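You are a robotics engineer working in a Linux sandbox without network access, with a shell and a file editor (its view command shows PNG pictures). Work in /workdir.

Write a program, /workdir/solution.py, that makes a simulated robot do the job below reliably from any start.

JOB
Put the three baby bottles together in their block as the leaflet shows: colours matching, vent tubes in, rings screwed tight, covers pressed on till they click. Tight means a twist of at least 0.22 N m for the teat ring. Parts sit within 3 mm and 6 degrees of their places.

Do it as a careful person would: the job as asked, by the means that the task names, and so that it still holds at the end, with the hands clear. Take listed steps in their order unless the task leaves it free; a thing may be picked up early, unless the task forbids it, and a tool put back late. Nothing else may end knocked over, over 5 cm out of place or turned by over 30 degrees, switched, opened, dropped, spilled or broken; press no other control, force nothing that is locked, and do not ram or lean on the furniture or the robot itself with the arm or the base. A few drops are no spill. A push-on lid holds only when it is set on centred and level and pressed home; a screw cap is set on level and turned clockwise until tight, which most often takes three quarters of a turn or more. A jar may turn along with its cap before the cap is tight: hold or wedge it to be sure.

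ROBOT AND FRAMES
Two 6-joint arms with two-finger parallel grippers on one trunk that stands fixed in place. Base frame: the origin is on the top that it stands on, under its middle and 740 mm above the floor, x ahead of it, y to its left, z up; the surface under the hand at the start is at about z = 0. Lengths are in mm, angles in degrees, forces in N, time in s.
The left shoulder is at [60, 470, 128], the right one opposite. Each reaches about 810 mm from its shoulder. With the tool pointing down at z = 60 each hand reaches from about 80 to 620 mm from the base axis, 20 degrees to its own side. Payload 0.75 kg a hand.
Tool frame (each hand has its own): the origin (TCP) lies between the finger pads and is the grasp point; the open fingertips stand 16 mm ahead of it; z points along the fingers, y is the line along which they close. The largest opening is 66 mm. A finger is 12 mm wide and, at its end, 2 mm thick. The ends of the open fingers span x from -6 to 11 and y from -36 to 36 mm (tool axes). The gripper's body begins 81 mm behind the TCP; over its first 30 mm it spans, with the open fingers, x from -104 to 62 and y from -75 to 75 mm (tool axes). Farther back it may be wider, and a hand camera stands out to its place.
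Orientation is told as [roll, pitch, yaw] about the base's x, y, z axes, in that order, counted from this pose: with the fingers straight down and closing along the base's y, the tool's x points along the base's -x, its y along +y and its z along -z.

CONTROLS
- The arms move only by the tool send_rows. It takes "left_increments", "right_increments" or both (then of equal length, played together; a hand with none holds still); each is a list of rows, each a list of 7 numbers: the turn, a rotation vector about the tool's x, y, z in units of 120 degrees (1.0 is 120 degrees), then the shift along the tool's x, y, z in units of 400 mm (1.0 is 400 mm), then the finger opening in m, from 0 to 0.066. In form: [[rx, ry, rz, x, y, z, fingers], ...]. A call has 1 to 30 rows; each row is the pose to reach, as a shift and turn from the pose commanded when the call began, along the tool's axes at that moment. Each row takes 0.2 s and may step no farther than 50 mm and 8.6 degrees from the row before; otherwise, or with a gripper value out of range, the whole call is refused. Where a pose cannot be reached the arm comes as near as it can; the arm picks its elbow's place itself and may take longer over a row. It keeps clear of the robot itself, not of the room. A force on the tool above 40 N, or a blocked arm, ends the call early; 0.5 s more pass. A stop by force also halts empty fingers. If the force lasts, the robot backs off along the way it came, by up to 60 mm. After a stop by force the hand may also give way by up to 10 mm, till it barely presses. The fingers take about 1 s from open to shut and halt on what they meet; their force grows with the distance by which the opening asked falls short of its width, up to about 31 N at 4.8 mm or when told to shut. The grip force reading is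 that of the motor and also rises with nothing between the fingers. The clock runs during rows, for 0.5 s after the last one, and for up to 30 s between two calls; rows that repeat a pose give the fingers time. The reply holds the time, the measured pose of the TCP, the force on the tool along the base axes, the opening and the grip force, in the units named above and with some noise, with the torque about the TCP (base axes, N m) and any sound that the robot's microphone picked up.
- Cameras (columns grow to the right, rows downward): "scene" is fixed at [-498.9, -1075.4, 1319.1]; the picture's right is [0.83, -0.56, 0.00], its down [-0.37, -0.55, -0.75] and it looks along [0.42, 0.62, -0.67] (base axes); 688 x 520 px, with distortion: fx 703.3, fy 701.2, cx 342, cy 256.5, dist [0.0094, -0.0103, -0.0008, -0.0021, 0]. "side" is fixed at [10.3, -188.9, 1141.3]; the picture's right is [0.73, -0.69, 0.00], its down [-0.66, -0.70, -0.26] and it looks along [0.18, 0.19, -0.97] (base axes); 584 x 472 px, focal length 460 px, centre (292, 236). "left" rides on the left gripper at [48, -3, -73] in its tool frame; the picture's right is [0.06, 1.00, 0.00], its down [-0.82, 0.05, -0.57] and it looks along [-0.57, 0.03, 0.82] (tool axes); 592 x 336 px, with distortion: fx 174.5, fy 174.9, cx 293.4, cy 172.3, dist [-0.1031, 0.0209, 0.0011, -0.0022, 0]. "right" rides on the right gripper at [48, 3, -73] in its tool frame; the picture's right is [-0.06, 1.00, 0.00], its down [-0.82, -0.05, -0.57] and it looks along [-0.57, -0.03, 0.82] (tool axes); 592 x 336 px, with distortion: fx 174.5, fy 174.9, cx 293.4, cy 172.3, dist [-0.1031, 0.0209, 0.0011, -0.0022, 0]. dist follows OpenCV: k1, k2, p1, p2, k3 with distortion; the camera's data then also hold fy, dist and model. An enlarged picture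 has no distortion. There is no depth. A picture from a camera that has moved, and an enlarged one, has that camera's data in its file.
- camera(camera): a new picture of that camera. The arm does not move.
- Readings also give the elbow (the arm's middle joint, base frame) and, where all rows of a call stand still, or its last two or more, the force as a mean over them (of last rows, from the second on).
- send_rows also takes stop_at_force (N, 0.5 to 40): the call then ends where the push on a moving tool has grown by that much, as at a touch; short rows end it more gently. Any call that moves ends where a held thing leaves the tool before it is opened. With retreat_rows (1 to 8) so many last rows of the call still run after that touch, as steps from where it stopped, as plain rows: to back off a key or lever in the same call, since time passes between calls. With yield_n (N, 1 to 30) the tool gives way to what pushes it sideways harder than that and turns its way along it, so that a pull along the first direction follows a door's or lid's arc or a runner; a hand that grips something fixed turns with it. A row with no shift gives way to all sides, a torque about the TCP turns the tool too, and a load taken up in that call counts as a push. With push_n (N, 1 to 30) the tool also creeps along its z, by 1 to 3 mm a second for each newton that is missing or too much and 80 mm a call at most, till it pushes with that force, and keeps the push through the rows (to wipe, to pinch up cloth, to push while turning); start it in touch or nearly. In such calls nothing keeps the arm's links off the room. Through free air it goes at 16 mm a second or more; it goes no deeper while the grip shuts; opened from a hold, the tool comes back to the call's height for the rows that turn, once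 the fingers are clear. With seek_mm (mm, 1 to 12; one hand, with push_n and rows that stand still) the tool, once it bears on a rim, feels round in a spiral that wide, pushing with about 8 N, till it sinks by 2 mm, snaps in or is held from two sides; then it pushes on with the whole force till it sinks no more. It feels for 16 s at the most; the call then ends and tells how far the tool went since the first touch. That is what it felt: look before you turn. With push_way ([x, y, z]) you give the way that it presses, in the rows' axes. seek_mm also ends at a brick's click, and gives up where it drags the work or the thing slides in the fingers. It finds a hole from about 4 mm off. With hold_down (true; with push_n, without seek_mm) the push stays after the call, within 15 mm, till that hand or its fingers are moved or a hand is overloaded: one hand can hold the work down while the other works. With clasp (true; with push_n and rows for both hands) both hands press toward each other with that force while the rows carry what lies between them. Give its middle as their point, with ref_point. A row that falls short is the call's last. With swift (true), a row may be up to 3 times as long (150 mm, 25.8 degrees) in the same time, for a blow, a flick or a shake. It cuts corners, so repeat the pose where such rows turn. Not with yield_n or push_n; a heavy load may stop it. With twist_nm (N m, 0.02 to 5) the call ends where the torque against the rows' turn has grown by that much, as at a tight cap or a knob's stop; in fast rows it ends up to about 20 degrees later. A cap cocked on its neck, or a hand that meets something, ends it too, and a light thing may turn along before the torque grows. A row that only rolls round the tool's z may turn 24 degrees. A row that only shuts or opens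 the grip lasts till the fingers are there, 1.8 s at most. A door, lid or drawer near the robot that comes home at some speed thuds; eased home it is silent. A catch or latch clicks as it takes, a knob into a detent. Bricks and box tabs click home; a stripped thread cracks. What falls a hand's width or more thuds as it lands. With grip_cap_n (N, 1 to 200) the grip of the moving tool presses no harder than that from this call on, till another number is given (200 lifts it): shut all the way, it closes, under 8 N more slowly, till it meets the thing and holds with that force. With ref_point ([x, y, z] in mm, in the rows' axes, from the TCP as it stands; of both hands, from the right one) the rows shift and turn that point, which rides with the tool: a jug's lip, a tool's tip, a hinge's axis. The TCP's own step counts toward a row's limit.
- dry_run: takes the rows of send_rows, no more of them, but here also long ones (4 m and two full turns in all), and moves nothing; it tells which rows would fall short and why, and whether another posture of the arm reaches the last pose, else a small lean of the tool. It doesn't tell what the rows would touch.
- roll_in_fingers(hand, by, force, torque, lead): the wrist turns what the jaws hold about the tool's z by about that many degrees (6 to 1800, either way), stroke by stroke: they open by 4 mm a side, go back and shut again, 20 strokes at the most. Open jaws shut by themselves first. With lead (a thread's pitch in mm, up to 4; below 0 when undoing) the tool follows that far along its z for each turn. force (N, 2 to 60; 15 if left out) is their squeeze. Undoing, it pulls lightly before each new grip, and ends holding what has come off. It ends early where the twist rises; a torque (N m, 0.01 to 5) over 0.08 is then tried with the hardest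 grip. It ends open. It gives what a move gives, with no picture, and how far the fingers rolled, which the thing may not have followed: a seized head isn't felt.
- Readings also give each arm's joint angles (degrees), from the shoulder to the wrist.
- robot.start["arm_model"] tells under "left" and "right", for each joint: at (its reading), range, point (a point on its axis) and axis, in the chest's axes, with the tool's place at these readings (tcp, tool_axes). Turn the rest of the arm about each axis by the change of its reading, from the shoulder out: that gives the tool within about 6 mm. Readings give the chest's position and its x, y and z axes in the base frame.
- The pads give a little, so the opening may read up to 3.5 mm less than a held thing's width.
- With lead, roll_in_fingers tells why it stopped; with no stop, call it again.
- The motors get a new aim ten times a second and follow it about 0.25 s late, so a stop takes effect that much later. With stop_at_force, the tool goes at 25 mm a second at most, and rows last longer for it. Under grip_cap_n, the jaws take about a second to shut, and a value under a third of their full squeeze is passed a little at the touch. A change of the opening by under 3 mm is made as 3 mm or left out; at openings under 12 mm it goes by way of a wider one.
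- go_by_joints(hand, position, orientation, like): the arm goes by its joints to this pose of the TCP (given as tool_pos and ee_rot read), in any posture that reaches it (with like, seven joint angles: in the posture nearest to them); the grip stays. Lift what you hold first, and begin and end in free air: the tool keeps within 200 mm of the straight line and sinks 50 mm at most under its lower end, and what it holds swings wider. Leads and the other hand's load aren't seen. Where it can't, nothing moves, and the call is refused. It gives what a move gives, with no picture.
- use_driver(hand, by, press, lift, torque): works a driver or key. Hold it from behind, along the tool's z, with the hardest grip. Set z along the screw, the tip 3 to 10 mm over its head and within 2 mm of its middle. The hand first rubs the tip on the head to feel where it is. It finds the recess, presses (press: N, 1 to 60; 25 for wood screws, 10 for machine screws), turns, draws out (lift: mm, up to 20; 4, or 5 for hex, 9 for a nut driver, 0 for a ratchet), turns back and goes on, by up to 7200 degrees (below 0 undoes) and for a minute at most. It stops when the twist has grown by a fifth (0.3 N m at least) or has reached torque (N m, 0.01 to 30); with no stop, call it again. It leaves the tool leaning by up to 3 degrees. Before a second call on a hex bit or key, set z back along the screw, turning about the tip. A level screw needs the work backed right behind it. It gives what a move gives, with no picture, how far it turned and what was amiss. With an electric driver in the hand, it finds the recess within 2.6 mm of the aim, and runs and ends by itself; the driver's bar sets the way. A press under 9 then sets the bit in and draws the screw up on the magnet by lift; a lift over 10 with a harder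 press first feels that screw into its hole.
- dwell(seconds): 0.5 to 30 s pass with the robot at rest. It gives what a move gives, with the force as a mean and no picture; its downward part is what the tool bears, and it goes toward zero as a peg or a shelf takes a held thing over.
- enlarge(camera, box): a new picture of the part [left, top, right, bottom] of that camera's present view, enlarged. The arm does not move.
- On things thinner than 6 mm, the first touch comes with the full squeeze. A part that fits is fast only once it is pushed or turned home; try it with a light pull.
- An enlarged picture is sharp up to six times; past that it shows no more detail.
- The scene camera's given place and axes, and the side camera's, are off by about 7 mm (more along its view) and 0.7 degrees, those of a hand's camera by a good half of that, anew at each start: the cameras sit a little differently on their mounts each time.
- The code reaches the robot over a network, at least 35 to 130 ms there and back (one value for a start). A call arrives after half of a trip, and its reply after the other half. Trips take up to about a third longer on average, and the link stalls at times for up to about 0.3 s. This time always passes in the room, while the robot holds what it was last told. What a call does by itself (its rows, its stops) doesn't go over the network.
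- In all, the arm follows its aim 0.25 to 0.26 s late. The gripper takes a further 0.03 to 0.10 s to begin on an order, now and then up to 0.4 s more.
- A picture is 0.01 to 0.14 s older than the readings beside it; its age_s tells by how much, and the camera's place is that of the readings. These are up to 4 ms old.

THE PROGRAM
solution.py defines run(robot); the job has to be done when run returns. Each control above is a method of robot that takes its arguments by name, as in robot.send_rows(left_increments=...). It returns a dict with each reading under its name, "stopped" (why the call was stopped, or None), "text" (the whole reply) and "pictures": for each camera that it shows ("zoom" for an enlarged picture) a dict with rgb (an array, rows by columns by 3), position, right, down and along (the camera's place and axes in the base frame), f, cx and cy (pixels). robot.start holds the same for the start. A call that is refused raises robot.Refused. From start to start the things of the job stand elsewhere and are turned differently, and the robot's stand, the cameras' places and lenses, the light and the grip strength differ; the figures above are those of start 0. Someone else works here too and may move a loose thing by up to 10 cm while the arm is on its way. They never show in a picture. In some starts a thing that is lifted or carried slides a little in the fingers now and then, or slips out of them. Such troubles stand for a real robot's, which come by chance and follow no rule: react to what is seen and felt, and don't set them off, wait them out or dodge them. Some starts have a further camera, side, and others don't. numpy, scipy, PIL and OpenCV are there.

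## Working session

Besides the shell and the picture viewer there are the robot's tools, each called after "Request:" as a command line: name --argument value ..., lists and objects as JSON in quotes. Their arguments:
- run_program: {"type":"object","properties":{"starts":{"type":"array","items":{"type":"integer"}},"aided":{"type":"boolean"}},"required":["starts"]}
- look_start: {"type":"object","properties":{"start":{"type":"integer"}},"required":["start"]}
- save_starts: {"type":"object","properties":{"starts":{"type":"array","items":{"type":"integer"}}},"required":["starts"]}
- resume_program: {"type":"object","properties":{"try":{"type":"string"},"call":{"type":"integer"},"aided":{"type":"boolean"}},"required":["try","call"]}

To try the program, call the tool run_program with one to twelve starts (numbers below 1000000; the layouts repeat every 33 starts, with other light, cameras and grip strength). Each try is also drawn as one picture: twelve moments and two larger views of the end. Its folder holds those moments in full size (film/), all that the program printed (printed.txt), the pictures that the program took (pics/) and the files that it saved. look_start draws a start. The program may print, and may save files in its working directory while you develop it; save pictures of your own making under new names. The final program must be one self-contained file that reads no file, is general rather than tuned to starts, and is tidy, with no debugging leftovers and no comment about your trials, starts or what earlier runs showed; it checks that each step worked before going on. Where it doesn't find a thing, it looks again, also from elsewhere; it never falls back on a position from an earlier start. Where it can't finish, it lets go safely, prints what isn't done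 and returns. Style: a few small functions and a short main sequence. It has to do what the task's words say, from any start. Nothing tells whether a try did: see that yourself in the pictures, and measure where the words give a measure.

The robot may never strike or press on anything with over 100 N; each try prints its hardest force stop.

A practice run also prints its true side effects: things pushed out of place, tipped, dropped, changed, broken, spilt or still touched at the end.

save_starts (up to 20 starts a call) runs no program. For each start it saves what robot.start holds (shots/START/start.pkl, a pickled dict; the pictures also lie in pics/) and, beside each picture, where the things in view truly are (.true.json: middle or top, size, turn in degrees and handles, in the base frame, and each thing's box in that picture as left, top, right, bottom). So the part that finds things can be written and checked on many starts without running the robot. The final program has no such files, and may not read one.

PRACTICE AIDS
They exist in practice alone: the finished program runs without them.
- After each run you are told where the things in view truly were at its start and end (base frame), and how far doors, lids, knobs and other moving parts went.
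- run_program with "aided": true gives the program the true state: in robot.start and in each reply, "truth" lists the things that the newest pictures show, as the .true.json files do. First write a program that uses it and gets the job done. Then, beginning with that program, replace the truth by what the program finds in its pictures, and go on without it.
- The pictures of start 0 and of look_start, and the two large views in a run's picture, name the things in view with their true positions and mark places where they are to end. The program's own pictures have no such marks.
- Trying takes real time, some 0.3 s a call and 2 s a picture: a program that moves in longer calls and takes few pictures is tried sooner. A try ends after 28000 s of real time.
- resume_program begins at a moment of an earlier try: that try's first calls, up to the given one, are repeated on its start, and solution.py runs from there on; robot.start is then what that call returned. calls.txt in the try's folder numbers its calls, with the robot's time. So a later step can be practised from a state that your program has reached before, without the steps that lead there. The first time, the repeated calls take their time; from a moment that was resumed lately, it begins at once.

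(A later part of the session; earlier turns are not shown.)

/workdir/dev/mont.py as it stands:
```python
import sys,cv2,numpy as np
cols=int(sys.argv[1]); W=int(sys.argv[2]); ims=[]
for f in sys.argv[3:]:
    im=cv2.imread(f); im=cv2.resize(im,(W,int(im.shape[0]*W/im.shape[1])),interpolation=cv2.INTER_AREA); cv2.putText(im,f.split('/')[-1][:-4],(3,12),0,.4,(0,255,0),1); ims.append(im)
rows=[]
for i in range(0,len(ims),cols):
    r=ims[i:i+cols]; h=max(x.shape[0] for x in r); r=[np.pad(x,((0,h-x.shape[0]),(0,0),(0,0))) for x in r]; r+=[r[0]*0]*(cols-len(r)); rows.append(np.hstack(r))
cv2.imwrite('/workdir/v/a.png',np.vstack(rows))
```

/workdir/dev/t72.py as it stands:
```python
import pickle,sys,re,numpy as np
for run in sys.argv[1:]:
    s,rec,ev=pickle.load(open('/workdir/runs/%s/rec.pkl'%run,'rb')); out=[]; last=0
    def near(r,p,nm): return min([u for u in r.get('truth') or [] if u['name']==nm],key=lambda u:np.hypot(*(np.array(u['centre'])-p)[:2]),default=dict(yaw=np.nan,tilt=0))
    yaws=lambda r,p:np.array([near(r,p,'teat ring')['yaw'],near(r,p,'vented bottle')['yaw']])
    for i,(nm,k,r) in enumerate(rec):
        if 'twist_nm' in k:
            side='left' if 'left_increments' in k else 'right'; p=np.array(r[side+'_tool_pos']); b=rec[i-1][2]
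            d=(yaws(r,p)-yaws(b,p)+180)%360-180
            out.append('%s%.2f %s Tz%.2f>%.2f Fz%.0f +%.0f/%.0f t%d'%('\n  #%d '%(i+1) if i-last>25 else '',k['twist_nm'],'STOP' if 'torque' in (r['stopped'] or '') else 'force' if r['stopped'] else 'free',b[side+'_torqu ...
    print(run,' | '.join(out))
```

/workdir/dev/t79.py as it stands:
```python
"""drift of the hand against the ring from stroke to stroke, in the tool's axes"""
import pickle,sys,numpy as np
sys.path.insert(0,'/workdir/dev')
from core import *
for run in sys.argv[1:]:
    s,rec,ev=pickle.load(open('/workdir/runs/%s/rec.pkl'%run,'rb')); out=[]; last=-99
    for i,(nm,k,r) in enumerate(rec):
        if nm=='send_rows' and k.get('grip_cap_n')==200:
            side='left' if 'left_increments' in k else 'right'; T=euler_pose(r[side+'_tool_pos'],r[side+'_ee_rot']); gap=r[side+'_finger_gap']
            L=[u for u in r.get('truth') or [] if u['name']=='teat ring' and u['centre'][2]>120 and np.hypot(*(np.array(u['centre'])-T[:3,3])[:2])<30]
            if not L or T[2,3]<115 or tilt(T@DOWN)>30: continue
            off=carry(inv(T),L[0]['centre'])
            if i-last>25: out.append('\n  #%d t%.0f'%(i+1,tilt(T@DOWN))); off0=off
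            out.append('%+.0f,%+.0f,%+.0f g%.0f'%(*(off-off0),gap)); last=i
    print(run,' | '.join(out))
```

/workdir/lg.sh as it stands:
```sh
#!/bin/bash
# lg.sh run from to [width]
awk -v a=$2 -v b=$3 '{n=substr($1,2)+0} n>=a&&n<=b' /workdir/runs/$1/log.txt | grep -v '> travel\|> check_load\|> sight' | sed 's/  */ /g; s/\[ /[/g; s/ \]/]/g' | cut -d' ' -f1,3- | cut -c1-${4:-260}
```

Request:
run_program --starts '[671,681,84]' --aided true

```text
start 671: the program ran to its end; ended at 1210 s after 523 calls; force stops 0; side effects: none; picture: runs/056_start671/film.png
truly, at the start (base frame, mm): bottle block middle [229.0, 33.0, 15.0], turned 30.0 degrees; vented bottle middle [490.0, 306.0, 56.0], turned -81.0 degrees; vent tube middle [275.0, 351.0, 43.0], turned 130.0 degrees; vented bottle middle [268.0, 192.0, 56.0], turned 8.0 degrees; vent tube middle [467.0, 406.0, 43.0], turned -163.0 degrees; vented bottle middle [327.0, 525.0, 56.0], turned 84.0 degrees; vent tube middle [252.0, 435.0, 12.0], turned 5.0 degrees; teat ring middle [261.0, -495.0, 27.0], turned -133.0 degrees; teat cover middle [364.0, -175.0, 25.0], turned 146.0 degrees; teat ring middle [263.0, -175.0, 27.0], turned 164.0 degrees; teat cover middle [148.0, -240.0, 25.0], turned 152.0 degrees; teat ring middle [335.0, -365.0, 27.0], turned 2.0 degrees; teat cover middle [560.0, -359.0, 25.0], turned 26.0 degrees; tube stand middle [405.0, 330.0, 42.0], turned -90.0 degrees; bottle leaflet middle [594.0, -9.0, 133.0], turned -81.0 degrees
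truly, at the end (base frame, mm): bottle block middle [229.0, 33.0, 15.0], turned 30.0 degrees; vented bottle middle [148.0, -13.0, 64.0], turned -50.0 degrees; vent tube middle [231.0, 34.0, 92.0], turned -102.0 degrees; vented bottle middle [230.0, 34.0, 64.0], turned -174.0 degrees; vent tube middle [312.0, 80.0, 92.0], turned -15.0 degrees; vented bottle middle [312.0, 81.0, 64.0], turned -117.0 degrees; vent tube middle [147.0, -14.0, 92.0], turned -108.0 degrees; teat ring middle [148.0, -13.0, 135.0], turned -146.0 degrees; teat cover middle [364.0, -175.0, 25.0], turned 146.0 degrees; teat ring middle [230.0, 34.0, 135.0], turned 177.0 degrees; teat cover middle [148.0, -240.0, 25.0], turned 152.0 degrees; teat ring middle [312.0, 81.0, 135.0], turned 17.0 degrees; teat cover middle [560.0, -359.0, 25.0], turned 26.0 degrees; tube stand middle [405.0, 330.0, 42.0], turned -90.0 degrees
Stopped, because stop.
Not fitted: white cover, white cover, white cover
calls 523 clock 1210 real 2798 steps 10 troubles 1 #436 a ring has tipped in the fingers

start 681: the program ran to its end; ended at 1646 s after 785 calls; force stops 3, the hardest at 40 N; side effects: none; picture: runs/056_start681/film.png
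truly, at the start (base frame, mm): bottle block middle [288.0, 8.0, 15.0], turned 170.0 degrees; vented bottle middle [252.0, 495.0, 56.0], turned -87.0 degrees; vent tube middle [323.0, 556.0, 43.0], turned 114.0 degrees; vented bottle middle [225.0, 140.0, 56.0], turned -135.0 degrees; vent tube middle [365.0, 204.0, 43.0], turned 91.0 degrees; vented bottle middle [254.0, 287.0, 56.0], turned -96.0 degrees; vent tube middle [371.0, 314.0, 15.0], turned 93.0 degrees; teat ring middle [163.0, -134.0, 27.0], turned -104.0 degrees; teat cover middle [341.0, 129.0, 25.0], turned -35.0 degrees; teat ring middle [291.0, -295.0, 27.0], turned -98.0 degrees; teat cover middle [370.0, -250.0, 25.0], turned 127.0 degrees; teat ring middle [353.0, -118.0, 27.0], turned -96.0 degrees; teat cover middle [190.0, -329.0, 25.0], turned -165.0 degrees; bottle leaflet middle [610.0, 115.0, 133.0], turned -93.0 degrees; tube stand middle [421.0, 354.0, 42.0], turned -82.0 degrees
truly, at the end (base frame, mm): bottle block middle [288.0, 7.0, 15.0], turned 169.0 degrees; vented bottle middle [380.0, -10.0, 64.0], turned 176.0 degrees; vent tube middle [192.0, 23.0, 92.0], turned 147.0 degrees; vented bottle middle [288.0, 6.0, 64.0], turned 53.0 degrees; vent tube middle [288.0, 5.0, 92.0], turned -90.0 degrees; vented bottle middle [193.0, 23.0, 64.0], turned 23.0 degrees; vent tube middle [381.0, -10.0, 92.0], turned 15.0 degrees; teat ring middle [380.0, -10.0, 135.0], turned 36.0 degrees; teat cover middle [341.0, 129.0, 25.0], turned -35.0 degrees; teat ring middle [288.0, 6.0, 135.0], turned -84.0 degrees; teat cover middle [370.0, -250.0, 25.0], turned 127.0 degrees; teat ring middle [193.0, 23.0, 135.0], turned -113.0 degrees; teat cover middle [190.0, -329.0, 25.0], turned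 -165.0 degrees; tube stand middle [421.0, 354.0, 42.0], turned -82.0 degrees
Stopped, because stop.
Not fitted: white cover, white cover, white cover
calls 785 clock 1646 real 3778 steps 10 troubles 3 #100 a bottle does not go onto its seat; #246 a ring is not where it was; #540 the fingers missed a ring

start 84: the program ran to its end; ended at 446 s after 226 calls; force stops 0; side effects: none; picture: runs/056_start84/film.png
truly, at the start (base frame, mm): bottle block middle [270.0, 120.0, 15.0], turned -90.0 degrees; vented bottle middle [243.0, 596.0, 56.0], turned 150.0 degrees; vent tube middle [309.0, 469.0, 43.0], turned 119.0 degrees; vented bottle middle [118.0, 144.0, 56.0], turned -98.0 degrees; vent tube middle [410.0, 160.0, 43.0], turned -20.0 degrees; vented bottle middle [405.0, 242.0, 56.0], turned 40.0 degrees; vent tube middle [192.0, 347.0, 12.0], turned -87.0 degrees; teat ring middle [341.0, -107.0, 27.0], turned 117.0 degrees; teat cover middle [481.0, -201.0, 25.0], turned -8.0 degrees; teat ring middle [307.0, -253.0, 27.0], turned -40.0 degrees; teat cover middle [371.0, 56.0, 25.0], turned -159.0 degrees; teat ring middle [217.0, -298.0, 27.0], turned -139.0 degrees; teat cover middle [541.0, -314.0, 25.0], turned -146.0 degrees; bottle leaflet middle [585.0, 162.0, 133.0], turned -84.0 degrees; tube stand middle [405.0, 430.0, 42.0], turned -90.0 degrees
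truly, at the end (base frame, mm): bottle block middle [270.0, 120.0, 15.0], turned -90.0 degrees; vented bottle middle [258.0, 519.0, 27.0], turned -168.0 degrees; vent tube middle [309.0, 469.0, 43.0], turned 119.0 degrees; vented bottle middle [270.0, 120.0, 64.0], turned -78.0 degrees; vent tube middle [410.0, 160.0, 43.0], turned -20.0 degrees; vented bottle middle [270.0, 24.0, 64.0], turned 0.0 degrees; vent tube middle [192.0, 347.0, 12.0], turned -87.0 degrees; teat ring middle [341.0, -107.0, 27.0], turned 117.0 degrees; teat cover middle [481.0, -201.0, 25.0], turned -8.0 degrees; teat ring middle [307.0, -253.0, 27.0], turned -40.0 degrees; teat cover middle [371.0, 56.0, 25.0], turned -159.0 degrees; teat ring middle [217.0, -298.0, 27.0], turned -139.0 degrees; teat cover middle [541.0, -314.0, 25.0], turned -146.0 degrees; tube stand middle [405.0, 430.0, 42.0], turned -90.0 degrees
Stopped, because a bottle cannot be grasped.
Not fitted: purple bottle, green ring, orange ring, purple ring, blue tube, white cover, blue tube, white cover, blue tube, white cover
calls 226 clock 446 real 807 steps 3 troubles 12 #110 the left arm stopped: stopped in row 5 (left hand): the held thing left the tool; the commanded pose is now the measured one; #130 a bottle cannot be grasped; #141 a bottle cannot be grasped; #148 a bottle cannot be grasped; #160 a bottle cannot be grasped; #167 a bottle cannot be grasped; #178
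```

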